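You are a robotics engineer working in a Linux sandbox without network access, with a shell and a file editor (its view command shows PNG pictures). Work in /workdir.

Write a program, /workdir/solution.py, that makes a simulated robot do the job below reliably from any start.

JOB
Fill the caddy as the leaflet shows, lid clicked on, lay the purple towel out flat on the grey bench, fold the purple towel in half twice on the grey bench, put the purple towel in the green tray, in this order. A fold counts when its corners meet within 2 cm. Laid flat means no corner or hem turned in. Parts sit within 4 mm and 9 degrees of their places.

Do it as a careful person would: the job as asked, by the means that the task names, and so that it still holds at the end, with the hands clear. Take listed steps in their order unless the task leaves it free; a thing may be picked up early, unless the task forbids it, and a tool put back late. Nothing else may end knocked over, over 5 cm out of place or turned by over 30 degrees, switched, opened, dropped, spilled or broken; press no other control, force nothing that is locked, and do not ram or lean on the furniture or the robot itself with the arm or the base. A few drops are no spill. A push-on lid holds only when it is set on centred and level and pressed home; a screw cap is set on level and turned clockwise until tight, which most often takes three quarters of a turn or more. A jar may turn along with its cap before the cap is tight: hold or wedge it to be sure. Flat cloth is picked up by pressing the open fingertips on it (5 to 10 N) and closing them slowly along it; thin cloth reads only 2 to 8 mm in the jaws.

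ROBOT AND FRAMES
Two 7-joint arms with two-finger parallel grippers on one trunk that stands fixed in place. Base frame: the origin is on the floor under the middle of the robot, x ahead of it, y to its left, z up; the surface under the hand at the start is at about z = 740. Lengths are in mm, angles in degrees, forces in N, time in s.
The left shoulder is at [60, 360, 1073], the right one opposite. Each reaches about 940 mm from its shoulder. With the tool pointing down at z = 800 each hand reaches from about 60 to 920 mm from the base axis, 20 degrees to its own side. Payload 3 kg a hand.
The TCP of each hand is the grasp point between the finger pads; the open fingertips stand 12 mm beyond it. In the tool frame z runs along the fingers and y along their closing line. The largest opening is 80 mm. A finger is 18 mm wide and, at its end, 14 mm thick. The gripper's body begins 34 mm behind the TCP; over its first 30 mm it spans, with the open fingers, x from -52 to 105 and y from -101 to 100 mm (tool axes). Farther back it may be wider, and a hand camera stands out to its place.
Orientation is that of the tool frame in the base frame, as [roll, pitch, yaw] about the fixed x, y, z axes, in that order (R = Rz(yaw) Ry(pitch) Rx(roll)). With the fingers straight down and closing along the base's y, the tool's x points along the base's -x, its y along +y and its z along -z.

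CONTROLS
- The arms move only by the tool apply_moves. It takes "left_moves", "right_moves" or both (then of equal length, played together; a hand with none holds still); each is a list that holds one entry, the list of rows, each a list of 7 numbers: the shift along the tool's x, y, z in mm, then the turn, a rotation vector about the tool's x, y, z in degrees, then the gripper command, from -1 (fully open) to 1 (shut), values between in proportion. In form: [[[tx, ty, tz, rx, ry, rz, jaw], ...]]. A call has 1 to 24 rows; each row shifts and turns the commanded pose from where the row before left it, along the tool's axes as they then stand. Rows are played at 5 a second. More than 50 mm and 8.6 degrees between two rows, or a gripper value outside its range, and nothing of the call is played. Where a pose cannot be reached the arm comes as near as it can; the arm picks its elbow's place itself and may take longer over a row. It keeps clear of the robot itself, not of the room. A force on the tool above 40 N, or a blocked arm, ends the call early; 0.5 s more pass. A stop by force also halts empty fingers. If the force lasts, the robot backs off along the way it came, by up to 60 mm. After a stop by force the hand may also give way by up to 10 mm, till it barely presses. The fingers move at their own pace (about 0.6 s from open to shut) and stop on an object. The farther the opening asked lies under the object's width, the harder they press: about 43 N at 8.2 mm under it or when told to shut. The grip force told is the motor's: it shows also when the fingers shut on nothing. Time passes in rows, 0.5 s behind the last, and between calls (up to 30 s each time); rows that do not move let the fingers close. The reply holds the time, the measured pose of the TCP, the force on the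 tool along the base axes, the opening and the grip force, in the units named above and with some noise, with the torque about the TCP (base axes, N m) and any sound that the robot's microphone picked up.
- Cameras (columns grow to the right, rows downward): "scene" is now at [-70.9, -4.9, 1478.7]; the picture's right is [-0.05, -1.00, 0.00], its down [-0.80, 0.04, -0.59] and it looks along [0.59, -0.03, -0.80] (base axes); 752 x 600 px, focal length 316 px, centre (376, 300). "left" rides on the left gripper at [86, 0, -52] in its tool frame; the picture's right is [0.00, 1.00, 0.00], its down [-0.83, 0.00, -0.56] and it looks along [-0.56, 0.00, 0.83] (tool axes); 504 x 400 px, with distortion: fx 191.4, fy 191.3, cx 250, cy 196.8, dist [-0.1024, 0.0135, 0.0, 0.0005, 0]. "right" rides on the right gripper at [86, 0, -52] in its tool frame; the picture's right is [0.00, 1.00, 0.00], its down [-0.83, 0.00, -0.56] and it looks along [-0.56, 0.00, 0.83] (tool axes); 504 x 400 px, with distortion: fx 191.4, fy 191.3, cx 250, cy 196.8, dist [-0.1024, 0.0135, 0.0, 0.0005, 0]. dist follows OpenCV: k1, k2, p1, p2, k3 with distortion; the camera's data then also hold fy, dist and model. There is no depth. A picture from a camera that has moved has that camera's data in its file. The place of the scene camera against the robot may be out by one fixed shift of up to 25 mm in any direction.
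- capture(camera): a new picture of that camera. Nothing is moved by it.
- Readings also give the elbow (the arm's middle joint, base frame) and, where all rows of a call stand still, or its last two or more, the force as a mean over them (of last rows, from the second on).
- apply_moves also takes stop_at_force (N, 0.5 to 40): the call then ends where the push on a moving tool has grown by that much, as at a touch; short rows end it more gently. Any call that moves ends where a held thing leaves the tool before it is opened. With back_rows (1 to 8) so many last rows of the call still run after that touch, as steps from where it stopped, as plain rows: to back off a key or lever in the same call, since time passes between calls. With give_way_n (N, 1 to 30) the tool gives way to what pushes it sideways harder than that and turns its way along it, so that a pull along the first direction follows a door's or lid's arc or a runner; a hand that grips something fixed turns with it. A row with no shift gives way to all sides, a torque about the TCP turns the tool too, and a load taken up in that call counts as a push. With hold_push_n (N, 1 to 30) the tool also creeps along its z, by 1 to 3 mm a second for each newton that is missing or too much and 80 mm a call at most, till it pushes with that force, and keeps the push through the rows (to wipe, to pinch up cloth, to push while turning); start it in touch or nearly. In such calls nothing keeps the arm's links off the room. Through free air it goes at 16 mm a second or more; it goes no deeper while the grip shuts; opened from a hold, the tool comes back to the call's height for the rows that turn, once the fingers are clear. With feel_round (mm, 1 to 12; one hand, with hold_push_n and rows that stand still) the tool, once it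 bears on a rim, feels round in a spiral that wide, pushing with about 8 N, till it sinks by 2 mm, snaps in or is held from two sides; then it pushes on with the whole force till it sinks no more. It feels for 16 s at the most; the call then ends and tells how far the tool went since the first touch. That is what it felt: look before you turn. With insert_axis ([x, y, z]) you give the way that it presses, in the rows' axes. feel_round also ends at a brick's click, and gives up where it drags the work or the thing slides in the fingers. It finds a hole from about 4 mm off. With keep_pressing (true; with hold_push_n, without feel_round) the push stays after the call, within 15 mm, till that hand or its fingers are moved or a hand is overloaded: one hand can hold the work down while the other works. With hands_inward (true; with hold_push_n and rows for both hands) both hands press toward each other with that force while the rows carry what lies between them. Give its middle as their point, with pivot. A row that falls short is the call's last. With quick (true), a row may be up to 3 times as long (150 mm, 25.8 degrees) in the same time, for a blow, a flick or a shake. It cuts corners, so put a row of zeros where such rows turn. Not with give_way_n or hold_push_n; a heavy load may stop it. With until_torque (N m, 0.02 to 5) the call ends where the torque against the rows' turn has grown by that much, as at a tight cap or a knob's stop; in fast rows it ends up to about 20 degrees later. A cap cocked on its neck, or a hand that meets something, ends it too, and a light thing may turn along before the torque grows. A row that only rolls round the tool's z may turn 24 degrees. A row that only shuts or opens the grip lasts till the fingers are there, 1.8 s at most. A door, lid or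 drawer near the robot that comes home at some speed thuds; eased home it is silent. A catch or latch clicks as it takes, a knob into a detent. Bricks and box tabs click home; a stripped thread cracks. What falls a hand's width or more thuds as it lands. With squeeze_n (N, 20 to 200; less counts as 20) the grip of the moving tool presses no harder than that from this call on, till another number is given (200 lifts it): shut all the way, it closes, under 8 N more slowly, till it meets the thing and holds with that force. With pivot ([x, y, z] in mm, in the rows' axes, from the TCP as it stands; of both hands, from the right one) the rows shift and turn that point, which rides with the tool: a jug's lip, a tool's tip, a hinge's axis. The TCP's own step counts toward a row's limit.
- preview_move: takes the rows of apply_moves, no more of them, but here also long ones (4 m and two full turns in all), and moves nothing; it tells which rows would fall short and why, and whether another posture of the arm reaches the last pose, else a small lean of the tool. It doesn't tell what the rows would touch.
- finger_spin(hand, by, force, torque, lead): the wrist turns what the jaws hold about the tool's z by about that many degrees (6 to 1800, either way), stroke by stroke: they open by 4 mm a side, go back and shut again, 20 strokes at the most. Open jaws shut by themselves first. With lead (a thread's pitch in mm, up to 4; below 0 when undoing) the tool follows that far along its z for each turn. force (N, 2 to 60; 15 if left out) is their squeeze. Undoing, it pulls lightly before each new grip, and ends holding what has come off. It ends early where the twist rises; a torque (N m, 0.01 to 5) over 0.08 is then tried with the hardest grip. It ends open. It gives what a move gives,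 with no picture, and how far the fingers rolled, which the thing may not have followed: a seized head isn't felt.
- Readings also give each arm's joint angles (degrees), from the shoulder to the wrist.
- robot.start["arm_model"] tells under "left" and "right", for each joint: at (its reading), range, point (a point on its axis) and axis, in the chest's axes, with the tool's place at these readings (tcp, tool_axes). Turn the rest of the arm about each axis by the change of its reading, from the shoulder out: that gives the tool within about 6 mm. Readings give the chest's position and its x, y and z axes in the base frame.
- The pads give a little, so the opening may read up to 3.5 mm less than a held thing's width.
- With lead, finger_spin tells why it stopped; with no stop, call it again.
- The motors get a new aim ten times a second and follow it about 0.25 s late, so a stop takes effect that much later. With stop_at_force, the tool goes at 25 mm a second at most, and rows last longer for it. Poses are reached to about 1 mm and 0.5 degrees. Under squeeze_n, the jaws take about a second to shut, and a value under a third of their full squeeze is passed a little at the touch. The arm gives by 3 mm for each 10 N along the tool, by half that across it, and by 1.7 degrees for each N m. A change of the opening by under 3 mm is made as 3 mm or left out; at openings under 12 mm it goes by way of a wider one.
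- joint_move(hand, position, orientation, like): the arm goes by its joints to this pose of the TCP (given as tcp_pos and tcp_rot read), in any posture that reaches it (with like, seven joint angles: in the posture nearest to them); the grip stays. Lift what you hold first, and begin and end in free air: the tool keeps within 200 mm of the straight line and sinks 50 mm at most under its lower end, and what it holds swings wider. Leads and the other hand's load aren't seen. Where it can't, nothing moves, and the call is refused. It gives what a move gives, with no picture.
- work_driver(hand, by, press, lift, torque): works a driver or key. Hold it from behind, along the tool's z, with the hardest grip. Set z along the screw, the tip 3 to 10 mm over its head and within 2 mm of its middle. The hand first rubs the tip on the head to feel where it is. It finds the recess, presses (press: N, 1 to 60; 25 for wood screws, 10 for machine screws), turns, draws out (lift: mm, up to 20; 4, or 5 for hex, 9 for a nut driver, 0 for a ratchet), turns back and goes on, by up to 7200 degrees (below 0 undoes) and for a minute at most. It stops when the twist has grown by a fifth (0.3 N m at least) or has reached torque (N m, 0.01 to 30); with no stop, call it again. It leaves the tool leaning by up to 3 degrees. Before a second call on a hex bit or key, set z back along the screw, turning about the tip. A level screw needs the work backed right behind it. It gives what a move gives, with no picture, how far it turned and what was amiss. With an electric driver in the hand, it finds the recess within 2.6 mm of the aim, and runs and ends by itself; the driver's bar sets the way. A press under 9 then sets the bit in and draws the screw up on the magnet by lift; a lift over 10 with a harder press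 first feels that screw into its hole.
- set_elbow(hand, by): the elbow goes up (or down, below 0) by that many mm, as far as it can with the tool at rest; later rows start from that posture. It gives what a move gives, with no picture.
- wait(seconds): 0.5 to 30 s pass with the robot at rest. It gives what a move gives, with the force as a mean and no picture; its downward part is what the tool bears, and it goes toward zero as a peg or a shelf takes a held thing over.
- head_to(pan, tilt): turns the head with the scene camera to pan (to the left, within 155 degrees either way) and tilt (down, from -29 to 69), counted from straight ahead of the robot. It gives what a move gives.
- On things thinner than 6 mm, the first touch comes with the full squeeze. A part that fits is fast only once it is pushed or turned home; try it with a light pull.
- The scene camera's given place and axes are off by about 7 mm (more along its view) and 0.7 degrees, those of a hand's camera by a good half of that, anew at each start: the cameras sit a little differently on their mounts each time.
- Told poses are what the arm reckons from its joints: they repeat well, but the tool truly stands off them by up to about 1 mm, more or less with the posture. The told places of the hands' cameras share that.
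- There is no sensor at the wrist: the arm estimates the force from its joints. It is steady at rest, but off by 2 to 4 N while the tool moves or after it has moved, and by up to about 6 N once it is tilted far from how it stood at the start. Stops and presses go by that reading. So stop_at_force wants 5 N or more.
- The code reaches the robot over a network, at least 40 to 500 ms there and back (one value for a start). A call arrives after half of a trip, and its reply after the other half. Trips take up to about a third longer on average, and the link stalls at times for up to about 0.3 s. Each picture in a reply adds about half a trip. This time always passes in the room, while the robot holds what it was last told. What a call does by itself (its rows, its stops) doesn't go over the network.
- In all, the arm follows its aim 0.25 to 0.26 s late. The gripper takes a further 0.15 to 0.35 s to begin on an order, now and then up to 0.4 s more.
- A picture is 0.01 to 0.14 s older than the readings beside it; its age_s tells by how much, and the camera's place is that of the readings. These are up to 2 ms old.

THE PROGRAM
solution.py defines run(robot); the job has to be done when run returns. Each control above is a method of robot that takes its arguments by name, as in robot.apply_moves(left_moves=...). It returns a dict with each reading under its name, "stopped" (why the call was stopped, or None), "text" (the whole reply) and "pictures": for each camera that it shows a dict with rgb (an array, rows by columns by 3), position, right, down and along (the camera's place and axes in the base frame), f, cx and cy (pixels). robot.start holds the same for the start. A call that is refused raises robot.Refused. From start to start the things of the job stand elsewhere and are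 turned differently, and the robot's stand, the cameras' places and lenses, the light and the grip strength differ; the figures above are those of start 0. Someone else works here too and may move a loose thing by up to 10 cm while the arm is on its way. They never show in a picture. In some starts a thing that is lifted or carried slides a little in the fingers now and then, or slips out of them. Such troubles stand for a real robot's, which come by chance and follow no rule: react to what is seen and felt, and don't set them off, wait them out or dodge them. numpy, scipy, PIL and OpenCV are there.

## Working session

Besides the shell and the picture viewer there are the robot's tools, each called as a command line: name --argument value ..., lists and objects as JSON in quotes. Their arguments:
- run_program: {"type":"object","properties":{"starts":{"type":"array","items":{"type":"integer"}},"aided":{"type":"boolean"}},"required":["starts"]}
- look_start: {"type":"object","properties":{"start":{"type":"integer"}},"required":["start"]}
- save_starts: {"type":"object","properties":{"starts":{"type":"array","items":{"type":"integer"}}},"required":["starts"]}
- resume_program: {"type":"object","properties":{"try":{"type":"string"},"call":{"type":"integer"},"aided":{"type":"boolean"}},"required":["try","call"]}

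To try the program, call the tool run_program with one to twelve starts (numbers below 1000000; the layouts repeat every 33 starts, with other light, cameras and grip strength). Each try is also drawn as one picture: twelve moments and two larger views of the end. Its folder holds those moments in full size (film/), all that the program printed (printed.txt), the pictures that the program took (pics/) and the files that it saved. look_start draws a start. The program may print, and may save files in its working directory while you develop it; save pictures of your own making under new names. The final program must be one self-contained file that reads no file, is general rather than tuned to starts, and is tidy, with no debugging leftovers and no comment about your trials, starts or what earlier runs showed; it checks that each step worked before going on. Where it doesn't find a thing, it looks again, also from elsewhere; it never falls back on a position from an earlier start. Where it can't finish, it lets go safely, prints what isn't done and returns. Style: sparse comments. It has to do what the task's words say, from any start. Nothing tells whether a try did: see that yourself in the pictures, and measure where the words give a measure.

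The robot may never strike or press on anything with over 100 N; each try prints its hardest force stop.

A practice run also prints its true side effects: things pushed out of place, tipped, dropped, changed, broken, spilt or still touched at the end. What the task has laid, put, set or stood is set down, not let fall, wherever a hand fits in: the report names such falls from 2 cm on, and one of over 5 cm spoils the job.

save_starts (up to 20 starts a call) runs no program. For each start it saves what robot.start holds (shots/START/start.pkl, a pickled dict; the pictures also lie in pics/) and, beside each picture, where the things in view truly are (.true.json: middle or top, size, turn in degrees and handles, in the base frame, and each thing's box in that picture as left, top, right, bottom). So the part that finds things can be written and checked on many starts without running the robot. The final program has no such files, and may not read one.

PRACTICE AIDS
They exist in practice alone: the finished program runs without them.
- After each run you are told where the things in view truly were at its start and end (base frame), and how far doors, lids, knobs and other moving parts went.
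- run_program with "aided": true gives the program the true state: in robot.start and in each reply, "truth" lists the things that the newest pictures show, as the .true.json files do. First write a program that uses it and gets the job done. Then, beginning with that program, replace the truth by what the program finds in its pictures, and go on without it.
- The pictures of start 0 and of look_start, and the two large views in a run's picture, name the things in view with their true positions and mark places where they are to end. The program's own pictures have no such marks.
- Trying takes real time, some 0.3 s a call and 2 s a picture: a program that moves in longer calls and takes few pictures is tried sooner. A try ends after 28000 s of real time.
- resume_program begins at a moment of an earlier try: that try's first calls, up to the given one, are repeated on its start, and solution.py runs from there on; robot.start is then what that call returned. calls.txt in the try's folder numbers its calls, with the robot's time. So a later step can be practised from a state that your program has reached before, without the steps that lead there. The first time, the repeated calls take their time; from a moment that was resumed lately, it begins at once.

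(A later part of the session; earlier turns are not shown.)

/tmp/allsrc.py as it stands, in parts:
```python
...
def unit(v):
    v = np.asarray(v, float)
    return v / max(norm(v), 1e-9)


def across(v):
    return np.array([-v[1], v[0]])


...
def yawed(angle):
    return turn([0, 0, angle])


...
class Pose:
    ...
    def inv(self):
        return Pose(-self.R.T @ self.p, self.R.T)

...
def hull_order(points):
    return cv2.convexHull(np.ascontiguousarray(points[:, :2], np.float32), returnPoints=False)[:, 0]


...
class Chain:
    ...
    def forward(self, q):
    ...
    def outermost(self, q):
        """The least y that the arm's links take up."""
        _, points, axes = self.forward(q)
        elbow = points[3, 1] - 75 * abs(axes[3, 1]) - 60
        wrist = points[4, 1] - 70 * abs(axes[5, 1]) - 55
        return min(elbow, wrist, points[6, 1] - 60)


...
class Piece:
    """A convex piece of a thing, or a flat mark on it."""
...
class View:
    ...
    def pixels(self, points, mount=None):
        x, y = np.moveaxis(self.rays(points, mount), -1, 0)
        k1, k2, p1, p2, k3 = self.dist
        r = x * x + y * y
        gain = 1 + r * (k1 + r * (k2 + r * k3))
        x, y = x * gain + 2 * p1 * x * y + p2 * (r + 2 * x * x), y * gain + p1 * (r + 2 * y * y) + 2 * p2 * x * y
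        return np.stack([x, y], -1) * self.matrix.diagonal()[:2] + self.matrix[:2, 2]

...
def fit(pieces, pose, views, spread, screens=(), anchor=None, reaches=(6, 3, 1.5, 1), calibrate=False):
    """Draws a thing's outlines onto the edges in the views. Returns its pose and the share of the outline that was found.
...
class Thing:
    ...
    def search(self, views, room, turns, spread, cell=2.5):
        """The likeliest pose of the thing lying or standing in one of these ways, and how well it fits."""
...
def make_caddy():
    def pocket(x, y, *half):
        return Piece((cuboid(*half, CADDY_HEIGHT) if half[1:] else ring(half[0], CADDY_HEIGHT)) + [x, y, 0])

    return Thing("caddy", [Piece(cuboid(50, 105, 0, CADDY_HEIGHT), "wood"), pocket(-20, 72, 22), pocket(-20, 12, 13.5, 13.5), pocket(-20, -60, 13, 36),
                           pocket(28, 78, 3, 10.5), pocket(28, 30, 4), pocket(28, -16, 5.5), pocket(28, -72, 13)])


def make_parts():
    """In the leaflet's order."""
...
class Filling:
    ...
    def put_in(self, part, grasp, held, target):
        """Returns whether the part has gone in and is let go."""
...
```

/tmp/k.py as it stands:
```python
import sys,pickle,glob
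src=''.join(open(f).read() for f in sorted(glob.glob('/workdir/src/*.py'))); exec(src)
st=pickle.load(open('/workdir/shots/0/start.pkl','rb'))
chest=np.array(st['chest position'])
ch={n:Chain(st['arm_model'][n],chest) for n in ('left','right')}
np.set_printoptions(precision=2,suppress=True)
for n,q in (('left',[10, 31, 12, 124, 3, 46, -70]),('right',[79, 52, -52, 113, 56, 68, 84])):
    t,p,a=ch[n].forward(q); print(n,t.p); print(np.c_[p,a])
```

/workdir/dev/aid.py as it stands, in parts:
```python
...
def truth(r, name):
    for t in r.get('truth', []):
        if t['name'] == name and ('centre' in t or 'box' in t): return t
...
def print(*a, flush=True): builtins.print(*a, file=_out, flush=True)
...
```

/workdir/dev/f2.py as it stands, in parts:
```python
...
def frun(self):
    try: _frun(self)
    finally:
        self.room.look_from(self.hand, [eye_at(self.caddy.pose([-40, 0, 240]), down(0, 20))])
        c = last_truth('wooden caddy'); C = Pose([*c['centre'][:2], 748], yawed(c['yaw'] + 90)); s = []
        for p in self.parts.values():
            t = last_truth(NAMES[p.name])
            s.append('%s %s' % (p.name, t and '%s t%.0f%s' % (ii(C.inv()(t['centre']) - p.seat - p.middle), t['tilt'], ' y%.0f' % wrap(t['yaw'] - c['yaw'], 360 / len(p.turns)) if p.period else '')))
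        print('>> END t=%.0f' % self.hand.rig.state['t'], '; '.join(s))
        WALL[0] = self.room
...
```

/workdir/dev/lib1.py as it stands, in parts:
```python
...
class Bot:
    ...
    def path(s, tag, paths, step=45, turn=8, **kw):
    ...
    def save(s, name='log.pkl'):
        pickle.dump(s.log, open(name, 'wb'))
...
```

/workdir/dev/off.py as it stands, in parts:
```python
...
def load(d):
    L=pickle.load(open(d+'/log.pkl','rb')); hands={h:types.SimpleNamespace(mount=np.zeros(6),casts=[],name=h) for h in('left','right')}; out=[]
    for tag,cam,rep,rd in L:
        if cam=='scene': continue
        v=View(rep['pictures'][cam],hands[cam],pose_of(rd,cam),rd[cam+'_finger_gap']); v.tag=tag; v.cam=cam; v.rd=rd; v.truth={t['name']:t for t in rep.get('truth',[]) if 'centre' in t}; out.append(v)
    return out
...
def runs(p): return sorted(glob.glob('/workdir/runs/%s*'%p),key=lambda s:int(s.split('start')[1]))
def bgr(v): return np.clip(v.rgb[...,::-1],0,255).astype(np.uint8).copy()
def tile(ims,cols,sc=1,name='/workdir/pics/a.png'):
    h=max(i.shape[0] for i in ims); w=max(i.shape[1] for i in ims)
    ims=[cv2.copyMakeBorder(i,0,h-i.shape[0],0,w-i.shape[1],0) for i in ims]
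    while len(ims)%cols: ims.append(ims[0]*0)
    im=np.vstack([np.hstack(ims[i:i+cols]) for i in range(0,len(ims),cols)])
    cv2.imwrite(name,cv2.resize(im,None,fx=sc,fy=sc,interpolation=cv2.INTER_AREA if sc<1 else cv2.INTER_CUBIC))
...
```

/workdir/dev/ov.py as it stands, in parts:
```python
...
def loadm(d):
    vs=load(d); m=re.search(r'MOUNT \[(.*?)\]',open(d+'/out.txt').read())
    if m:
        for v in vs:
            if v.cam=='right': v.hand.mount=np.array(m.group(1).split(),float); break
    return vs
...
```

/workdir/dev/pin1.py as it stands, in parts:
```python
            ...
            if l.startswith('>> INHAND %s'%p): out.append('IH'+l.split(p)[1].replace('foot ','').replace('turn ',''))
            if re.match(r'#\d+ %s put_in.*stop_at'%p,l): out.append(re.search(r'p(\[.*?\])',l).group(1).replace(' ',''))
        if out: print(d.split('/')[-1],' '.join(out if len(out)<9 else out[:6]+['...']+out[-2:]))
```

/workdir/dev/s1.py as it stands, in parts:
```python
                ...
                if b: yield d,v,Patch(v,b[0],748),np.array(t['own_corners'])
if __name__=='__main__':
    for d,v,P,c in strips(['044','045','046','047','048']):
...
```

```bash
cd /workdir; f=runs/050_start24/out.txt; awk '/^#18[5-9] /{p=1} p{print} /^#212 /{exit}' $f | grep -v live | sed -E 's/ real [0-9]+//' | cut -c1-200; echo ...; awk '/^#32[5-9] /{p=1} p{print} /^#338 /{exit}' $f | grep -v live | sed -E 's/ real [0-9]+//' | cut -c1-200; grep -E 'PLAN stick' $f; sed -n '199,203p' runs/050_start24/calls.txt | cut -c1-300
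```

```text
#186 overlook apply  t=264.8  | r p[429.2, -240.9, 930.1] f[1, 1, -1] gap 25.6 gf 0 q[7, -4, 8, 144, 7, 60, 11] e-340
   caddy True [-0.3 -0.6  0.2  0.   0.2  0.2]
#188 stick close_look apply  t=266.5  | r p[417.9, -276.8, 852.1] f[1, 1, -2] gap 25.6 gf 0 q[5, 13, 6, 137, 5, 66, 6] e-340
>> CLOSE stick True 0.90 err [-1.6 -0.  -0.1] tilt 3.4/3 true miss [-269.  -90.   -2.]
>> PLAN stick 16 ('119/-26', '-30/-29', 5, array([ 0. ,  0. , 86.9]))
#190 stick pick_up apply  t=271.6  | r p[417.8, -276.7, 852.3] f[1, 0, -2] gap 15.6 gf 0 q[5, 13, 6, 137, 5, 66, 6] e-340
#191 stick pick_up apply  t=276.0  | r p[314.9, -310.4, 886.8] f[1, 1, -1] gap 15.6 gf 0 q[12, -21, -14, 171, 24, 47, -139] e-388
   measure 2 0.85 [ 0.4  0.1 -0. ] tilt 3.3
   measure 1 0.87 [-0.3  1.3  0. ] tilt 4.7
#193 stick pick_up apply  t=277.1  | r p[314.9, -310.2, 886.7] f[1, 1, -1] gap 15.6 gf 0 q[12, -21, -14, 172, 24, 46, -140] e-389
#194 stick pick_up apply  t=277.9  | r p[314.8, -310.1, 887.2] f[-1, 2, -2] gap 15.6 gf 0 q[12, -22, -14, 172, 25, 46, -140] e-389
#195 stick pick_up apply {'stop_at_force': 8} t=280.5  | r p[314.1, -310.7, 836.5] f[-1, 2, 1] gap 15.6 gf 0 q[18, -9, -17, 171, 36, 37, -151] e-372
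#196 stick pick_up apply  t=281.3  | r p[315.2, -310.0, 836.7] f[-1, 2, 0] gap 15.6 gf 0 q[18, -9, -17, 171, 37, 37, -152] e-372
#197 stick pick_up apply  t=282.6  | r p[315.2, -310.0, 836.6] f[-1, 2, 0] gap 4.8 gf 27 q[18, -9, -17, 171, 37, 37, -152] e-372
#198 stick pick_up apply  t=283.8  | r p[314.6, -310.7, 881.6] f[0, 0, -1] gap 4.8 gf 27 q[13, -20, -15, 172, 25, 45, -141] e-389
>> INHAND stick 0.84 foot [ 0.9  0.8 -1.5] turn [-0.   0.2  0. ]
#200 stick carry apply  t=285.1  | r p[314.6, -310.6, 881.4] f[0, 0, -1] gap 4.8 gf 27 q[13, -20, -15, 172, 25, 45, -141] e-389
   REFUSED joint_move it found no way there; nothing moved
#201 stick carry apply  t=286.3  | r p[315.0, -311.0, 923.9] f[1, 1, 0] gap 4.8 gf 26 q[10, -30, -14, 171, 20, 54, -135] e-393
   REFUSED joint_move it found no way there; nothing moved
#202 stick carry apply  t=288.0  | r p[314.7, -310.7, 1039.7] f[0, 1, -1] gap 4.8 gf 27 q[6, -44, -11, 162, 16, 76, -126] e-393
#203 stick carry joint  t=290.0 STOP | r p[365.1, -332.0, 1035.4] f[0, 2, 0] gap 4.8 gf 27 q[12, -44, -20, 164, 16, 61, -100] e-421
   ! the right forearm leant on something, up to 14 N
   ! stopped (right hand): the arm was blocked (forearm on something outside)
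#204 stick carry apply  t=291.1  | r p[365.0, -332.0, 1035.4] f[0, 2, 0] gap 4.8 gf 27 q[12, -44, -20, 164, 16, 61, -100] e-421
#205 stick carry joint  t=293.3 STOP | r p[370.3, -337.3, 1033.6] f[-1, 1, 0] gap 4.8 gf 27 q[9, -42, -18, 163, 18, 60, -100] e-410
   ! the right forearm leant on something, up to 21 N
   ! stopped (right hand): the arm was blocked (forearm on something outside)
#206 stick carry apply  t=294.4  | r p[370.4, -337.0, 1033.6] f[-1, 1, 0] gap 4.8 gf 27 q[9, -42, -18, 163, 18, 60, -100] e-410
#207 stick carry joint  t=296.1 STOP | r p[389.7, -353.0, 1024.4] f[0, 1, 0] gap 4.8 gf 27 q[11, -42, -23, 165, 16, 51, -89] e-420
   ! the right forearm leant on something, up to 12 N
   ! stopped (right hand): the arm was blocked (forearm on something outside)
#208 stick carry apply  t=297.6  | r p[389.7, -352.9, 1024.5] f[1, 1, -1] gap 4.8 gf 27 q[11, -42, -23, 165, 16, 51, -89] e-419
#209 stick carry joint  t=301.0  | r p[314.1, -311.5, 868.8] f[1, 2, 0] gap 4.8 gf 27 q[-61, -47, 69, 174, 82, 75, -152] e-138
#210 stick carry apply  t=301.8  | r p[314.2, -311.3, 865.2] f[0, 2, 1] gap 4.8 gf 27 q[-62, -46, 70, 174, 83, 74, -153] e-141
#211 stick set_down apply  t=302.6  | r p[314.1, -311.3, 861.7] f[0, 1, 1] gap 4.8 gf 27 q[-63, -45, 71, 174, 83, 73, -153] e-142
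#212 stick set_down apply {'stop_at_force': 6} t=304.0 STOP | r p[314.4, -311.4, 857.0] f[-1, 2, 0] gap 4.8 gf 28 q[-64, -44, 73, 173, 84, 72, -154] e-146
...
#326 stick pick_up apply {'stop_at_force': 8} t=460.2  | r p[315.7, -310.9, 836.6] f[1, 1, 0] gap 15.6 gf 0 q[-17, -9, 21, 171, 54, 39, -150] e-339
#327 stick pick_up apply  t=461.0  | r p[317.3, -309.9, 836.9] f[0, 0, 0] gap 15.6 gf 0 q[-17, -9, 21, 171, 54, 38, -150] e-339
#328 stick pick_up apply  t=461.8  | r p[316.1, -310.8, 836.7] f[1, 1, 0] gap 15.6 gf 0 q[-17, -10, 21, 171, 54, 38, -150] e-339
#329 stick pick_up apply  t=463.0  | r p[316.2, -310.9, 836.8] f[1, 1, 0] gap 4.8 gf 27 q[-17, -10, 21, 171, 54, 38, -150] e-339
#330 stick pick_up apply  t=464.2  | r p[315.6, -310.4, 882.1] f[0, 0, -2] gap 4.8 gf 28 q[-18, -22, 20, 173, 47, 49, -143] e-319
>> INHAND stick 0.85 foot [-0.5  0.6 -0.8] turn [ 0.1 -0.4 -0.1]
#332 stick carry apply  t=465.7  | r p[315.8, -310.7, 919.6] f[0, 1, -2] gap 4.8 gf 27 q[-20, -32, 20, 172, 43, 58, -139] e-300
   REFUSED joint_move it found no way there; nothing moved
#333 stick carry apply  t=466.9  | r p[316.1, -310.8, 975.0] f[1, 2, -2] gap 4.8 gf 27 q[-21, -42, 17, 169, 38, 70, -134] e-283
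#334 stick carry joint  t=472.8  | r p[585.1, -223.3, 974.8] f[0, 1, -2] gap 4.8 gf 27 q[-6, 2, 22, 137, -49, 29, 88] e-337
#335 stick carry apply  t=474.2  | r p[584.9, -223.8, 882.0] f[-1, 0, -1] gap 4.8 gf 26 q[-4, 15, 18, 134, -72, 26, 108] e-344
   caddy True [-1.4  0.9  0.  -0.   0.1 -0.1]
>> INHAND stick 0.79 foot [ 1.  -0.9 -0.5] turn [ 0.   0.5 -0. ]
#337 stick put_in apply  t=475.4  | r p[583.3, -222.9, 867.5] f[0, 1, -2] gap 4.8 gf 27 q[-3, 17, 17, 134, -75, 26, 111] e-344
#338 stick put_in apply {'stop_at_force': 6} t=478.3 STOP | r p[583.8, -222.4, 838.8] f[0, 1, 0] gap 4.8 gf 26 q[-2, 21, 16, 132, -81, 25, 117] e-342
>> PLAN stick 16 ('119/-26', '-30/-29', 5, array([ 0. ,  0. , 86.9]))
>> PLAN stick 14 ('120/-28', '-30/-29', 5, array([ 0. ,  0. , 86.9]))
>> PLAN stick 14 ('119/-28', '-30/-29', 5, array([ 0. ,  0. , 86.9]))
>> PLAN stick 12 ('104/-27', '-30/-29', 5, array([ 0. ,  0. , 86.9]))
>> PLAN stick 6 ('0/6', '0/0', 5, array([  0.,   0., 104.]))
199 283.9 s capture
200 285.1 s apply_moves
201 286.3 s apply_moves
202 288.0 s apply_moves
203 290.0 s joint_move
```

```bash
cd /workdir; f=runs/050_start5/out.txt; grep -v live $f | awk '/^#(6[0-9]) /{p=1} p{print} /^#257 /{exit}' | grep -E '>>|put_in.*stop_at|set_down.*stop|let_go|!' | sed -E 's/ real [0-9]+//; s/ q\[.*//; s/apply \{.*\}//' | cut -c1-170 | grep -v 'force on the tool changed'
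```

```text
   ! heard: snap
#61 lid let_go apply  t=90.2  | r p[537.5, -182.2, 803.2] f[0, 0, 1] gap 52.4 gf 0
#62 lid let_go apply  t=91.3  | r p[537.3, -182.3, 833.1] f[0, -1, 0] gap 52.4 gf 0
>> CLOSE lid True 0.83 err [-0.  -1.1  0.5] tilt 0.2/0 true miss [ 1.   0.  -0.2]
>> CLOSE block False 0.09 err [-81.3  -2.9  -0.4] tilt 0.0/0 yaw 0.0 true miss [ -22. -192.  -24.]
>> NOTE candidates block [([530.0, -505.0, 752.0], 0)] ([531.0, -505.0, 752.0], 0)
>> CLOSE block True 0.77 err [-1.3 -0.1 -0.3] tilt 0.0/0 yaw -0.4 true miss [  -7. -192.  -24.]
>> PLAN block 67 ('-91/-30', '0/-29', 70, array([ 0. ,  0. , 30.4]))
>> PLAN block 41 ('88/52', '75/52', 70, array([ 0.,  0., 30.]))
#89 block set_down  t=133.2 STOP | r p[388.4, -193.4, 778.6] f[2, -1, 1] gap 55.4 gf 10
#90 block let_go apply  t=135.2  | r p[388.4, -193.3, 778.7] f[2, -1, 1] gap 79.9 gf 0
#91 block let_go apply  t=136.3  | r p[389.1, -193.2, 807.0] f[1, -1, 1] gap 79.9 gf 0
>> CLOSE block True 0.88 err [-0.1 -0.5  0.7] tilt 0.0/0 yaw -0.0 true miss [-150.  121.  -16.]
>> PLAN block 7 ('-15/0', '89/0', 24, array([  0. , -18. ,  27.5]))
>> INHAND block 0.72 foot [-1.6  1.   1.8] turn [-0.1 -1.5  0.3]
#106 block put_in  t=160.6 STOP | r p[538.9, -295.2, 794.4] f[2, -1, 2] gap 20.1 gf 7
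#107 block let_go apply  t=162.3  | r p[538.7, -295.9, 794.8] f[0, -1, 1] gap 34.7 gf 0
#108 block let_go apply  t=163.5  | r p[538.7, -295.6, 822.9] f[0, -2, 1] gap 34.7 gf 0
>> CLOSE block True 0.82 err [-0.7 -0.2  0. ] tilt 10.1/10 yaw 0.7 true miss [ 1. -1.  6.]
>> PLAN block 6 ('90/9', '89/0', 24, array([  0. , -18. ,  27.5]))
>> INHAND block 0.76 foot [-2.8  0.5  1.4] turn [ 0.  -2.5  0.1]
#126 block put_in  t=189.6 STOP | r p[537.7, -297.4, 793.7] f[1, 0, 2] gap 20.1 gf 6
#127 block let_go apply  t=191.6  | r p[537.8, -298.1, 793.9] f[0, 0, 1] gap 35.0 gf 0
#128 block let_go apply  t=192.7  | r p[538.2, -298.0, 822.1] f[0, -1, 0] gap 35.0 gf 0
>> CLOSE block True 0.83 err [-0.  -0.4  0.2] tilt 10.9/10 yaw 1.0 true miss [ 0. -2.  6.]
>> PLAN block 6 ('91/10', '89/0', 24, array([  0. , -18. ,  27.5]))
>> INHAND block 0.71 foot [-1.8  0.3  1.2] turn [-0.  -2.1 -0. ]
#149 block put_in  t=222.2 STOP | r p[538.3, -296.4, 793.4] f[2, 0, 2] gap 20.1 gf 7
#150 block let_go apply  t=224.0  | r p[537.8, -297.9, 793.4] f[0, 0, 1] gap 35.0 gf 0
#151 block let_go apply  t=225.1  | r p[538.0, -297.5, 822.4] f[0, -1, 0] gap 35.0 gf 0
>> CLOSE block True 0.80 err [-0.  -0.6  0.6] tilt 11.2/10 yaw 1.0 true miss [ 0. -2.  6.]
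>> PLAN block 6 ('91/10', '89/0', 24, array([  0. , -18. ,  27.5]))
>> INHAND block 0.71 foot [-2.7  0.8  1.1] turn [-0.1 -2.2  0.3]
#171 block put_in  t=253.8 STOP | r p[538.6, -298.1, 793.6] f[1, 0, 0] gap 20.1 gf 7
#172 block let_go apply  t=255.8  | r p[538.5, -298.4, 793.9] f[0, 0, 1] gap 35.0 gf 0
#173 block let_go apply  t=256.9  | r p[538.6, -298.4, 822.0] f[1, -1, 0] gap 35.0 gf 0
>> CLOSE block True 0.78 err [ 0.1 -0.6  0.1] tilt 13.0/10 yaw 1.1 true miss [ 1. -1.  6.]
>> PLAN block 9 ('92/21', '90/12', 24, array([ 0. ,  0. , 29.1]))
>> INHAND block 0.50 foot [-2.   0.8  1.8] turn [-0.2 -1.9  0.3]
#191 block put_in  t=283.6 STOP | r p[538.5, -316.1, 801.0] f[0, -1, 1] gap 19.7 gf 6
#198 block put_in  t=291.4 STOP | r p[538.2, -315.0, 799.1] f[0, -2, 2] gap 19.7 gf 6
#203 block put_in  t=297.4 STOP | r p[538.1, -317.5, 798.9] f[1, -1, -1] gap 19.7 gf 7
>> NOTE lower_in block put_in True calls 15 [-0.4 -1.8  3.9]
#204 block let_go apply  t=299.1  | r p[538.3, -317.4, 799.1] f[0, -1, 0] gap 34.7 gf 0
#205 block let_go apply  t=300.3  | r p[538.3, -317.1, 827.9] f[1, -2, 1] gap 34.7 gf 0
>> CLOSE block True 0.81 err [-0.2 -0.4  0.5] tilt 10.8/10 yaw 0.7 true miss [ 0. -4.  6.]
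>> PLAN block 6 ('91/10', '90/0', 24, array([  0. , -18. ,  27.5]))
>> INHAND block 0.76 foot [-2.1  0.9  1.4] turn [-0.1 -1.8  0.3]
#223 block put_in  t=327.0 STOP | r p[538.5, -297.2, 793.4] f[-1, 0, 2] gap 19.7 gf 7
#224 block let_go apply  t=328.8  | r p[537.9, -298.5, 793.7] f[0, 0, 1] gap 34.7 gf 0
#225 block let_go apply  t=329.9  | r p[538.7, -298.2, 822.2] f[1, 0, 1] gap 34.7 gf 0
>> CLOSE block True 0.82 err [ 0.1 -0.4 -0.4] tilt 9.9/9 yaw 0.2 true miss [ 0. -1.  6.]
>> PLAN block 6 ('91/9', '89/0', 24, array([  0. , -18. ,  27.5]))
>> INHAND block 0.75 foot [-1.   0.6  1.5] turn [-0.  -1.3  0.1]
#244 block put_in  t=357.4 STOP | r p[538.3, -297.7, 796.3] f[1, -1, 1] gap 19.7 gf 6
#251 block put_in  t=365.4 STOP | r p[537.9, -296.5, 793.3] f[0, 0, 2] gap 19.7 gf 6
>> NOTE lower_in block put_in True calls 10 [-0.3  0.9  1.7]
#252 block let_go apply  t=367.1  | r p[537.9, -296.5, 793.3] f[0, 0, 2] gap 34.7 gf 0
#253 block let_go apply  t=368.2  | r p[537.6, -297.1, 822.1] f[0, -2, 0] gap 34.7 gf 0
>> CLOSE block True 0.81 err [ 0.  -0.2  0.5] tilt 9.6/9 yaw 0.8 true miss [0. 0. 5.]
>> PLAN block 6 ('90/9', '90/0', 24, array([  0. , -18. ,  27.5]))
>> TROUBLE block install the block does not sit in its place
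>> CLOSE bottle True 0.93 err [ 0.  -0.9 -0.6] tilt 0.1/0 yaw -1.1 true miss [-63.   9. -16.]
>> PLAN bottle 5 ('-23/0', '90/0', 15, array([ 0.,  0., 58.]))
>> INHAND bottle 0.51 foot [-0.8  0.7 -0.4] turn [-0.2 -0.1  1. ]
#274 bottle put_in  t=401.7 STOP | r p[537.6, -243.8, 820.7] f[1, -2, 2] gap 14.6 gf 24
#275 bottle let_go apply  t=403.7  | r p[537.3, -244.0, 820.7] f[0, -2, 0] gap 25.8 gf 0
#276 bottle let_go apply  t=404.8  | r p[536.8, -244.2, 860.3] f[0, -2, 2] gap 25.8 gf 0
>> CLOSE bottle True 0.44 err [-0.4 -1.1 -0.2] tilt 0.2/0 yaw -0.9 true miss [-1.  0.  0.]
>> CLOSE stick True 0.88 err [-1.6 -1.5 -0.1] tilt 3.6/4 true miss [-269.  -87.   -2.]
>> PLAN stick 16 ('105/-26', '15/-29', 5, array([  0. ,   0. , 106.9]))
>> INHAND stick 0.80 foot [-1.3  0.5  0.5] turn [-0.1 -0.5  0.1]
>> INHAND stick 0.91 foot [ 0.6 -0.9 -0. ] turn [ 0.2  0.3 -0.1]
#303 stick put_in  t=448.6  | r p[584.2, -225.8, 858.5] f[0, -1, 3] gap 4.4 gf 24
#305 stick let_go apply  t=452.0  | r p[582.6, -222.2, 858.6] f[0, -1, 1] gap 16.3 gf 0
#306 stick let_go apply  t=453.3  | r p[581.6, -222.7, 916.7] f[0, -1, 0] gap 16.3 gf 0
>> CLOSE stick True 0.62 err [ 0.3 -1.2 -0.1] tilt 2.0/2 true miss [-2.  2.  0.]
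>> CLOSE file True 0.83 err [-1.1 -1.3  0.2] tilt 0.9/2 yaw 0.8 true miss [-270.   -98.    -2.2]
>> PLAN file 8 ('0/11', '0/12', 18, array([ 0. ,  0. , 95.6]))
>> INHAND file 0.90 foot [-3.3  0.   1.8] turn [-0.1 -1.5 -0. ]
>> INHAND file 0.75 foot [-0.  -0.2 -0.6] turn [ 0.   0.7 -0. ]
#329 file put_in  t=484.0 STOP | r p[582.8, -177.3, 871.8] f[2, -2, 1] gap 15.0 gf 24
#332 file put_in  t=488.7  | r p[585.2, -177.7, 848.9] f[1, 0, 2] gap 15.0 gf 25
#333 file let_go apply  t=490.5  | r p[585.8, -178.5, 849.6] f[-1, -1, 1] gap 28.9 gf 0
#334 file let_go apply  t=491.9  | r p[585.9, -177.7, 907.8] f[2, 0, 1] gap 28.9 gf 0
>> CLOSE file True 0.77 err [-0.1 -1.5  0.3] tilt 0.3/0 yaw 0.7 true miss [-1.   0.  -0.2]
>> CLOSE brush True 0.91 err [-0.1 -0.8 -3.1] tilt 0.0/0 true miss [-144.   -30.   -13.5]
>> PLAN brush 1 ('16/0', '30/0', 33, array([ 0.,  0., 66.]))
>> INHAND brush 0.44 foot [-0.6  0.4  1. ] turn [-0.1 -0.3  0. ]
#359 brush put_in  t=522.5  | r p[585.9, -327.4, 830.2] f[0, -3, 0] gap 32.3 gf 24
#360 brush let_go apply  t=524.4  | r p[586.7, -327.2, 831.7] f[1, -2, 0] gap 44.2 gf 0
#361 brush let_go apply  t=525.6  | r p[586.3, -327.1, 870.5] f[0, 0, 1] gap 44.2 gf 0
>> CLOSE brush True 0.70 err [ 0.3 -0.8 -2.4] tilt 0.1/0 true miss [0.  1.  2.5]
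>> CLOSE pen True 0.84 err [-2.  -1.7 -0.5] tilt 1.6/0 true miss [-268.   -81.    -1.5]
>> PLAN pen 7 ('-14/13', '-119/11', 8, array([ 0. ,  0. , 83.6]))
>> INHAND pen 0.90 foot [-0.9  0.1 -1. ] turn [-0.2  0.  -0. ]
>> INHAND pen 0.84 foot [-2.5 -1.  -0.3] turn [ 0.3 -1.1  0.1]
#385 pen put_in  t=562.5 STOP | r p[587.1, -270.2, 836.3] f[0, -1, 1] gap 6.8 gf 24
#386 pen let_go apply  t=564.2  | r p[587.2, -270.3, 836.2] f[-2, 0, 1] gap 18.7 gf 0
#387 pen let_go apply  t=565.8  | r p[587.9, -271.3, 897.7] f[-1, -1, 1] gap 18.7 gf 0
>> CLOSE pen True 0.77 err [ 0.3 -1.3 -0.4] tilt 0.6/0 true miss [0.  1.  0.5]
>> CLOSE block True 0.94 err [-1.1 -1.1  0.1] tilt 0.1/0 yaw -0.2 true miss [1. 0. 0.]
>> END t=591 jar [0,0,0] t0; lid [0,0,0] t0; block [1,0,0] t0 y1; bottle [-1,0,0] t0 y1; stick [-2,2,0] t2; file [-1,0,0] t0 y0; brush [0,1,2] t0; pen [0,1,0] t0
>> SEE #415 [236,248] y26 b52 a0.47 0.48 42.0
>> SEE #434 [339,279] y1 b5 a1.00 | FLAT [[314,145,4],[315,-133,5],[-23,-134,3],[-23,138,3]] near 288 1.0 8.0
>> SEE #454 [170,283] y1 b11 a0.50 | STRIP right [7,-4] left [11,-4] z[8,9] 0.52 18.0
>> SEE #466 [176,165] y5 b16 a0.28 | PACK B[6,-4] C[16,-32] D[9,-4] z[3,9,13,24] spread 36 0.28 40.0
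>> SEE #481 [173,161] y-0 b14 a0.27 | PACK B[5,-3] C[13,-27] D[2,-3] z[7,13,19,27] spread 30 0.26 40.0
```

```bash
cd /workdir/dev; cat > o2.py <<'E'
from off import *
V=load('/workdir/runs/050_start5')
for v in V: v.hand.mount=np.array([1.4,2.6,-2.6,0,.1,-.1])
P={p.name:p for p in make_parts()}; caddy=make_caddy(); ims=[]
N=dict(block='sanding block',file='nail file',pen='dotting pen')
for name,tag,idx in (('block','block pick_up',1),('block','block put_in',0),('pen','pen put_in',0),('pen','pen put_in',1)):
    v=[v for v in V if v.tag==tag][idx]; t=v.truth[N[name]]; print(t, v.tool.p, v.rd['right_tcp_rot'], v.rd['right_finger_gap'])
    im=cv2.resize(bgr(v),None,fx=5,fy=5,interpolation=cv2.INTER_CUBIC); part=P[name]
    pose=Pose(t['centre'],yawed(t['yaw']+90))*Pose(-part.middle)
    for pc in part.pieces:
        px=(v.pixels(pose(pc.points))+.5)*5-.5; cv2.polylines(im,[px[hull_order(px)].astype(np.int32)],True,(0,0,255),1)
    c=((v.pixels(pose([[0,0,15.]]))[0])*5).astype(int)
    ims.append(im[max(0,c[1]-450):c[1]+400,c[0]-190:c[0]+190])
tile(ims,4)
E
python3 o2.py
```

```text
{'name': 'sanding block', 'centre': [388.0, -192.0, 760.0], 'size': [70.0, 24.0, 24.0], 'yaw': 165.0, 'tilt': 0, 'foot_top_z': [748.0, 772.0]} [ 406.  -197.6  796.8] [-179.9, 0.0, 164.9] 34.7
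{'name': 'sanding block', 'centre': [537.0, -313.0, 794.0], 'size': [70.0, 24.0, 24.0], 'yaw': -91.0, 'tilt': 1, 'foot_top_z': [782.0, 807.0]} [ 537.  -295.8  810.6] [-179.9, -0.4, -90.7] 20.1
{'name': 'dotting pen', 'centre': [318.0, -353.0, 851.0], 'size': [8.0, 8.0, 111.0], 'yaw': -90.0, 'tilt': 0, 'foot_top_z': [796.0, 907.0]} [ 317.6 -352.8  879.3] [179.8, -12.4, 165.2] 6.5
{'name': 'dotting pen', 'centre': [585.0, -270.0, 850.0], 'size': [8.0, 8.0, 111.0], 'yaw': 162.0, 'tilt': 1, 'foot_top_z': [795.0, 906.0]} [ 585.7 -270.4  879. ] [-179.7, -11.9, 59.8] 6.8
```

View /workdir/pics/a.png

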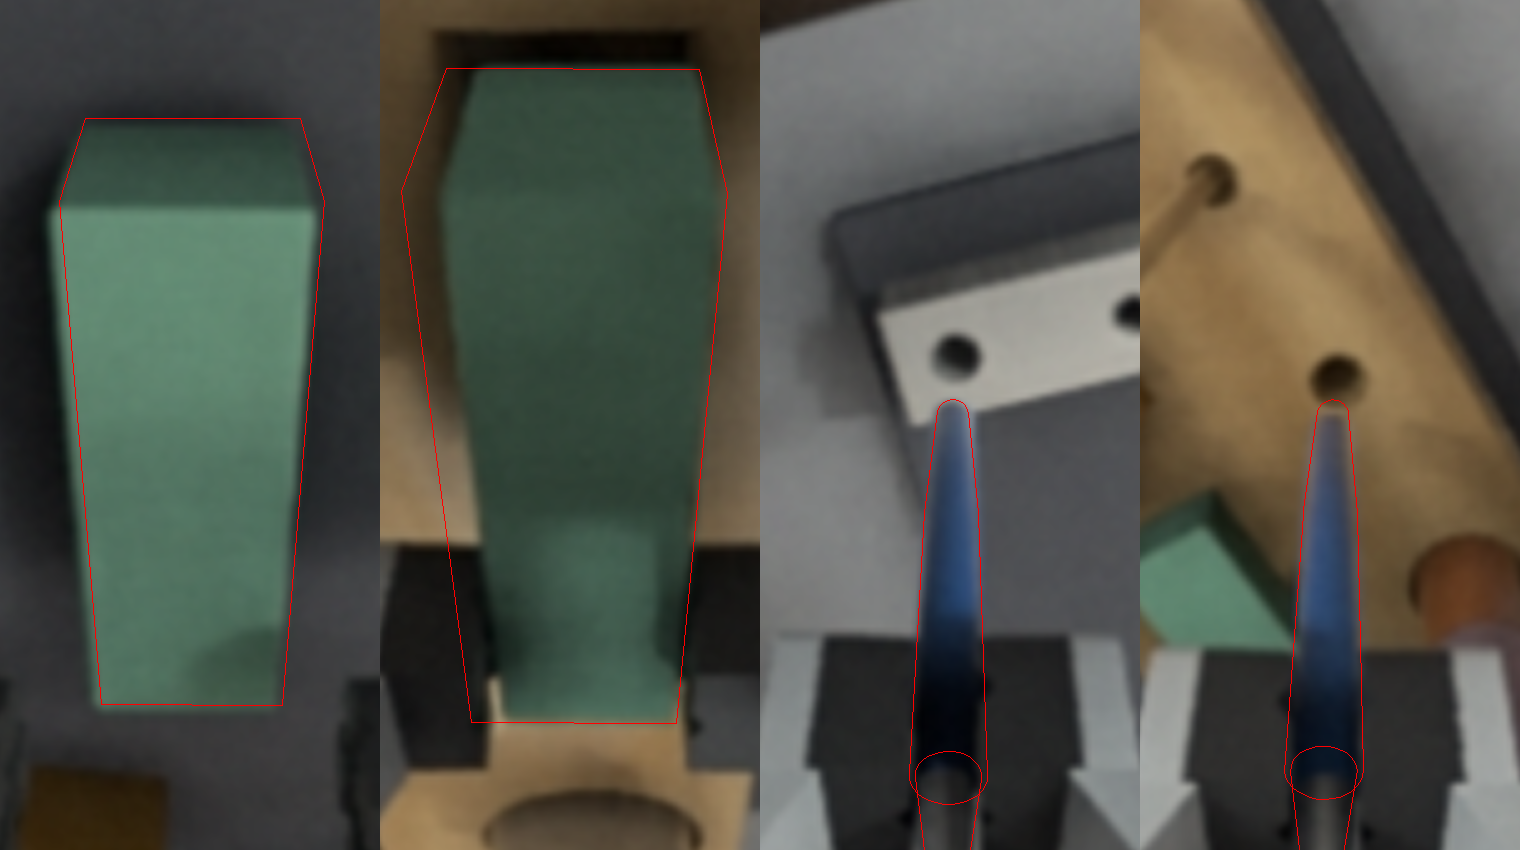

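```bash
cd /workdir/dev; cat > o3.py <<'E'
from off import *
import re,os
def cases():
    if os.path.exists('/tmp/cases.pkl'): return pickle.load(open('/tmp/cases.pkl','rb'))
    out=[]
    for d in runs('044')+runs('045')+runs('050'):
        T=open(d+'/out.txt').read(); m=re.search(r'MOUNT \[(.*?)\]',T)
        if not m: continue
        mount=np.array(m.group(1).split(),float); V=load(d); L=T.split('\n')
        for name in('file','pen','stick','block'):
            vs=[v for v in V if v.tag==name+' put_in']
            if not vs: continue
            P=lambda l:np.array(eval(re.search(r'p(\[.*?\])',l).group(1)))
            ups=[l for l in L if re.match(r'#\d+ %s pick_up apply  t'%name,l) and float(re.search(r'gf (\d+)',l).group(1))>4]
            if not ups: continue
            i0=L.index(ups[0]); tries=[]
            for l in L[i0:]:
                if re.match(r'#\d+ %s put_in.*stop_at'%name,l): tries.append(P(l))
                if re.match(r'#\d+ %s (let_go|set_down)'%name,l): break
            vs=vs[:1 if name=='block' else 2]
            for v in vs: v.hand=types.SimpleNamespace(mount=mount,casts=[]); v.maps={}
            if tries: out.append((d.split('/')[-1],name,vs,P(ups[0]),tries))
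    pickle.dump(out,open('/tmp/cases.pkl','wb')); return out
if __name__=='__main__':
  caddy=make_caddy(); P={p.name:p for p in make_parts()}; W=dict(file=18,pen=8,stick=5)
  exec(open('/tmp/shapes_try.py').read())
  for name in sys.argv[1].split(','):
    res=[]
    for d,n,vs,pick,tries in cases():
        if n!=name: continue
        part=P[n]; v=vs[-1]; tool=v.tool; gap=v.rd['right_finger_gap']
        if 'wooden caddy' not in v.truth: continue
        held=tool.inv()*Pose(tool.p-[0,0,pick[2]-750])
        C,sc=fit(caddy.pieces,Pose([*v.truth['wooden caddy']['centre'][:2],748]),[v],(3,3,.5,.2,.2,2),[(pc,tool*held) for pc in part.pieces],reaches=(5,2.5,1.2,1))
        hole=C(part.seat+[0,0,24]); est=[]
        for u in vs:
            squash=[1,min(1,(gap+1)/W[n]),1]
            pieces=[Piece(held.inv()(held(pc.points)*squash),pc.colour) for pc in part.pieces]
            pose,score=fit(pieces,u.tool*held,[u],SPREAD,(),u.tool,(5,2.5,1.2,1)); est.append(((u.tool.inv()*pose).p,score))
        foot=est[-1][0]; ax=tool.R[:2,1]; ax=np.array([across(unit(ax)),unit(ax)])*[[np.sign(across(unit(ax))@tool.R[:2,0])],[1]]
        offs=[ax@(Pose(t,tool.R)(foot)-hole)[:2] for t in tries]; ok=tries[-1][2]<tries[0][2]-15 or len(tries)==1
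        print(d,'pitch %3.0f'%np.degrees(np.arctan2(tool.R[2,0],-tool.R[2,2])),'sc %.2f %.2f'%(est[0][1],est[1][1]),'1-2',est[0][0]-foot,'shift',foot-held.p,'fail',*offs[:-1][:2],'OK' if ok else 'no',offs[-1] if ok else '','z %.1f'%(Pose(tries[-1] if ok else tries[0],tool.R)(foot)[2]-hole[2]+24*ok), 'hole err',hole[:2]-np.array(v.truth['wooden caddy']['centre'][:2])-part.seat[:2])
        if ok and len(tries)<8: res.append(offs[-1])
    print(name,np.mean(res,0),np.std(res,0))
E
cat > /tmp/shapes_try.py <<'E'
SPREAD=(1.0,.3,.1,.3,1.5,.3)
E
python3 o3.py file,pen,stick
```

```text
044_start9 pitch  24 sc 0.82 0.70 1-2 [-0.1  0.2  0.1] shift [ 0.2  0.2 -0.5] fail OK [-1.7 -0.1] z 0.5 hole err [0.2 0.6]
044_start22 pitch  23 sc 0.81 0.60 1-2 [1.2 0.  0.8] shift [-2.8 -0.  -1.1] fail [-1.7 -0.1] [-4.   0.8] OK [-5.4 -0.1] z 0.6 hole err [-0.1 -0.7]
044_start24 pitch  13 sc 0.87 0.81 1-2 [ 2.1 -0.2  0.3] shift [-2.7  0.4 -0.5] fail [-1.8  0.6] OK [-3.3 -0.1] z -0.1 hole err [-0.2 -0.5]
044_start31 pitch  23 sc 0.84 0.62 1-2 [0.1 1.2 0.7] shift [-0.9  0.2 -1.1] fail [-0.5 -0.1] OK [-2.7 -0.6] z 2.5 hole err [0.7 1.1]
044_start32 pitch  23 sc 0.72 0.72 1-2 [1.3 0.2 0.3] shift [-2.2  0.6 -0.5] fail OK [-0.6 -0.2] z 1.9 hole err [1.  1.1]
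045_start5 pitch  13 sc 0.91 0.81 1-2 [-0.1  0.3 -0.3] shift [-1.1 -0.5 -0.1] fail OK [1.3 0.6] z 0.5 hole err [ 0.  -1.2]
045_start13 pitch  14 sc 0.80 0.59 1-2 [-0.1 -0.6 -0.3] shift [0.6 1.8 0. ] fail [ 0.9 -0.6] [2.3 0.2] OK [0.2 0.4] z 2.2 hole err [0.  1.1]
045_start15 pitch  23 sc 0.79 0.64 1-2 [ 0. -0.  0.] shift [-0.7  0.4 -0.3] fail OK [-0.9 -0.2] z 0.2 hole err [0.9 1. ]
050_start5 pitch  13 sc 0.79 0.81 1-2 [0.9 0.2 0.3] shift [-0.3 -0.3 -0.2] fail [1.4 0.1] OK [-1.  -0.3] z 1.6 hole err [-1.4 -0.7]
050_start22 pitch -15 sc 0.75 0.79 1-2 [ 1.4  1.  -0.6] shift [-1.7 -0.6  0.5] fail [-0.1  0.5] [0.8 0.1] no  z 0.5 hole err [-0.2 -0.2]
050_start24 pitch  13 sc 0.89 0.82 1-2 [ 0.2  0.2 -0.3] shift [-0.9  0.2 -0.2] fail OK [-0.5 -0.4] z -0.1 hole err [-0.8  0.3]
file [-1.5 -0.1] [1.8 0.3]
044_start9 pitch  12 sc 0.71 0.64 1-2 [1.  0.4 0.4] shift [-0.9  0.6 -0.2] fail OK [-0.6  0.3] z -0.2 hole err [0.1 0.5]
044_start22 pitch  12 sc 0.78 0.69 1-2 [-0.7 -0.3 -0.2] shift [-1.3  0.2 -0.1] fail OK [1.9 1.4] z -0.4 hole err [-1.2 -0.8]
044_start24 pitch  21 sc 0.68 0.57 1-2 [2.  0.6 0.9] shift [-1.2  0.  -0.7] fail [-1.5  0.3] [-3.3  0.3] no  z 0.1 hole err [-1.5  0.1]
044_start31 pitch  22 sc 0.77 0.53 1-2 [-1.9  1.4  0.3] shift [-1.3  0.3 -0.6] fail OK [1.2 0.9] z -0.0 hole err [0.  0.4]
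044_start32 pitch  13 sc 0.76 0.69 1-2 [-1.7  2.1 -0.3] shift [ 0.3 -1.1  0.1] fail OK [ 0.7 -1.4] z -0.3 hole err [1.1 0.1]
045_start5 pitch  23 sc 0.84 0.64 1-2 [-0.6 -0.1  0.1] shift [-0.5  0.1 -0.1] fail OK [2.5 0.8] z 0.1 hole err [-0.7 -1.1]
045_start13 pitch  13 sc 0.67 0.80 1-2 [-0.1  1.8 -0. ] shift [-1.9 -1.2 -0.1] fail OK [-0.9 -1.1] z -0.2 hole err [-0.2  0.3]
045_start15 pitch  13 sc 0.83 0.65 1-2 [-0.2  0.9 -0. ] shift [-1.1 -0.4  0.1] fail OK [-0.1 -1.1] z -0.2 hole err [0.7 0.3]
050_start5 pitch  12 sc 0.89 0.75 1-2 [-0.2  0.9  0. ] shift [-1.2 -1.1  0.1] fail OK [ 0.8 -0.2] z 0.7 hole err [-0.7 -0.5]
050_start22 pitch -16 sc 0.91 0.79 1-2 [ 0.5  0.5 -0.1] shift [-2.1  0.1 -0. ] fail OK [-1.4 -0.8] z 0.7 hole err [-0.5 -0.1]
050_start24 pitch  22 sc 0.78 0.58 1-2 [0.5 0.2 0.6] shift [-1.5  0.3 -0.7] fail [1.4 0.7] OK [-0.2  0.1] z 0.7 hole err [-1.   0.3]
pen [ 0.4 -0.1] [1.2 0.9]
044_start9 pitch -30 sc 0.64 0.72 1-2 [-0.5 -0.9  0.2] shift [ 0.4  0.7 -0.2] fail OK [-0.6  0.5] z -0.1 hole err [-0.5  0.2]
044_start13 pitch -30 sc 0.83 0.73 1-2 [-0.2 -1.1 -0. ] shift [-0.6  1.9  0.3] fail OK [-0.2  1.2] z 0.3 hole err [-0.7  0.6]
044_start22 pitch -30 sc 0.83 0.76 1-2 [-0.6  0.4  0.2] shift [-0.8 -0.1  0.4] fail OK [-0.9  0. ] z -0.2 hole err [-0.3 -0.3]
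044_start24 pitch -30 sc 0.86 0.79 1-2 [-0.3  0.3  0.2] shift [ 1.   0.4 -0.4] fail OK [ 0.3 -0.2] z -0.0 hole err [-1.4 -0.3]
044_start31 pitch  23 sc 0.69 0.36 1-2 [-0.5  0.1 -0.1] shift [-0.5 -0.3 -0.2] fail OK [-0.4 -0.1] z -0.2 hole err [-0.3  1.1]
044_start32 pitch -15 sc 0.84 0.78 1-2 [ 1.  -1.4 -0.2] shift [-1.4  1.4  0.1] fail OK [-1.1  1.9] z -0.2 hole err [0.2 1.2]
045_start5 pitch  23 sc 0.66 0.41 1-2 [ 0.5 -0.6  0.1] shift [-0.8  0.7 -0.2] fail OK [-0.6  0.8] z 0.3 hole err [-0.8 -0.8]
045_start13 pitch -30 sc 0.84 0.81 1-2 [ 0.1 -0.4  0.1] shift [-0.3  1.2  0.1] fail OK [-0.2 -0.3] z -0.0 hole err [-0.7  0.9]
045_start15 pitch -29 sc 0.79 0.72 1-2 [-0.  -0.9  0. ] shift [-0.8  0.8  0.4] fail OK [-0.9  1.3] z 0.1 hole err [0.8 0.5]
050_start5 pitch -30 sc 0.80 0.91 1-2 [-0.8  0.9  0.3] shift [-0.1 -0.4  0. ] fail OK [0.2 0.1] z -0.1 hole err [-1.4 -1.2]
050_start22 pitch -30 sc 0.85 0.83 1-2 [-0.1 -0.3  0.1] shift [-0.8  0.3  0.4] fail OK [-0.4 -0.2] z 0.3 hole err [-0.6 -0.4]
stick [-0.5  0.5] [0.4 0.7]
```

```bash
cd /workdir; ls runs/050_start24/film; cat > /tmp/k3.py <<'E'
exec(open('/tmp/k.py').read().split('for n,q')[0])
import re
for l in open('/workdir/runs/050_start24/out.txt'):
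    if re.match(r'#(20[2357]|259|26[0-3]|29[0-6]) ',l):
        q=eval(re.search(r'q(\[.*?\])',l).group(1)); t,p,a=ch['right'].forward(q)
        print(l.split()[0],q,'el',p[3].round(),'wr',p[4].round(),'ax6',a[5],'fl',p[6].round(),'out %.0f'%ch['right'].outermost(q))
E
python3 /tmp/k3.py; python3 -c "
from PIL import Image
a=Image.open('/workdir/shots/24/pics/000_scene.png'); import glob
f=sorted(glob.glob('/workdir/runs/050_start24/film/*'))
b=[Image.open(x).resize((752,600)) for x in f[6:7]]
im=Image.new('RGB',(1504,600)); im.paste(a,(0,0)); im.paste(b[0],(752,0)); im.save('/workdir/pics/a.png')"
```

```text
00_0s.png
01_39s.png
02_64s.png
03_104s.png
04_135s.png
05_188s.png
06_235s.png
07_329s.png
08_409s.png
09_564s.png
10_661s.png
11_738s.png
#202 [6, -44, -11, 162, 16, 76, -126] el [ -99. -393. 1357.] wr [ 278. -391. 1247.] ax6 [0.16 0.92 0.37] fl [ 339. -354. 1128.] out -527
#203 [12, -44, -20, 164, 16, 61, -100] el [ -94. -422. 1354.] wr [ 277. -408. 1226.] ax6 [0.19 0.87 0.46] fl [ 362. -372. 1123.] out -555
#205 [9, -42, -18, 163, 18, 60, -100] el [ -87. -409. 1360.] wr [ 282. -411. 1227.] ax6 [0.23 0.86 0.45] fl [ 370. -380. 1124.] out -543
#207 [11, -42, -23, 165, 16, 51, -89] el [ -86. -421. 1359.] wr [ 277. -422. 1209.] ax6 [0.26 0.85 0.47] fl [ 376. -399. 1114.] out -553
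#259 [12, -43, -21, 166, 18, 47, -85] el [ -90. -422. 1357.] wr [ 274. -408. 1209.] ax6 [0.23 0.85 0.48] fl [ 378. -387. 1120.] out -555
#260 [12, -43, -21, 166, 18, 47, -85] el [ -90. -422. 1357.] wr [ 274. -408. 1209.] ax6 [0.23 0.85 0.48] fl [ 378. -387. 1120.] out -555
#261 [12, -43, -22, 166, 18, 46, -84] el [ -90. -424. 1356.] wr [ 274. -413. 1208.] ax6 [0.24 0.84 0.49] fl [ 379. -393. 1121.] out -556
#262 [12, -43, -22, 166, 18, 46, -84] el [ -90. -424. 1356.] wr [ 274. -413. 1208.] ax6 [0.24 0.84 0.49] fl [ 379. -393. 1121.] out -556
#263 [10, -42, -20, 167, 20, 44, -83] el [ -87. -415. 1360.] wr [ 272. -409. 1200.] ax6 [0.28 0.83 0.48] fl [ 379. -394. 1113.] out -547
#290 [12, -42, -21, 166, 19, 48, -85] el [ -85. -421. 1359.] wr [ 276. -408. 1205.] ax6 [0.25 0.84 0.48] fl [ 378. -385. 1114.] out -554
#291 [12, -42, -21, 166, 19, 48, -85] el [ -85. -421. 1359.] wr [ 276. -408. 1205.] ax6 [0.25 0.84 0.48] fl [ 378. -385. 1114.] out -554
#292 [12, -42, -21, 166, 18, 46, -84] el [ -85. -421. 1359.] wr [ 276. -408. 1205.] ax6 [0.24 0.85 0.47] fl [ 381. -388. 1116.] out -554
#293 [12, -42, -21, 166, 18, 46, -84] el [ -85. -421. 1359.] wr [ 276. -408. 1205.] ax6 [0.24 0.85 0.47] fl [ 381. -388. 1116.] out -554
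#294 [12, -41, -22, 166, 18, 44, -81] el [ -80. -422. 1362.] wr [ 278. -412. 1201.] ax6 [0.26 0.84 0.47] fl [ 384. -395. 1113.] out -554
#295 [12, -41, -22, 166, 18, 44, -81] el [ -80. -422. 1362.] wr [ 278. -412. 1201.] ax6 [0.26 0.84 0.47] fl [ 384. -395. 1113.] out -554
#296 [-61, -46, 69, 174, 82, 75, -152] el [  27. -142. 1314.] wr [ 272. -348. 1086.] ax6 [0.89 0.4  0.23] fl [ 312. -360.  954.] out -431
```

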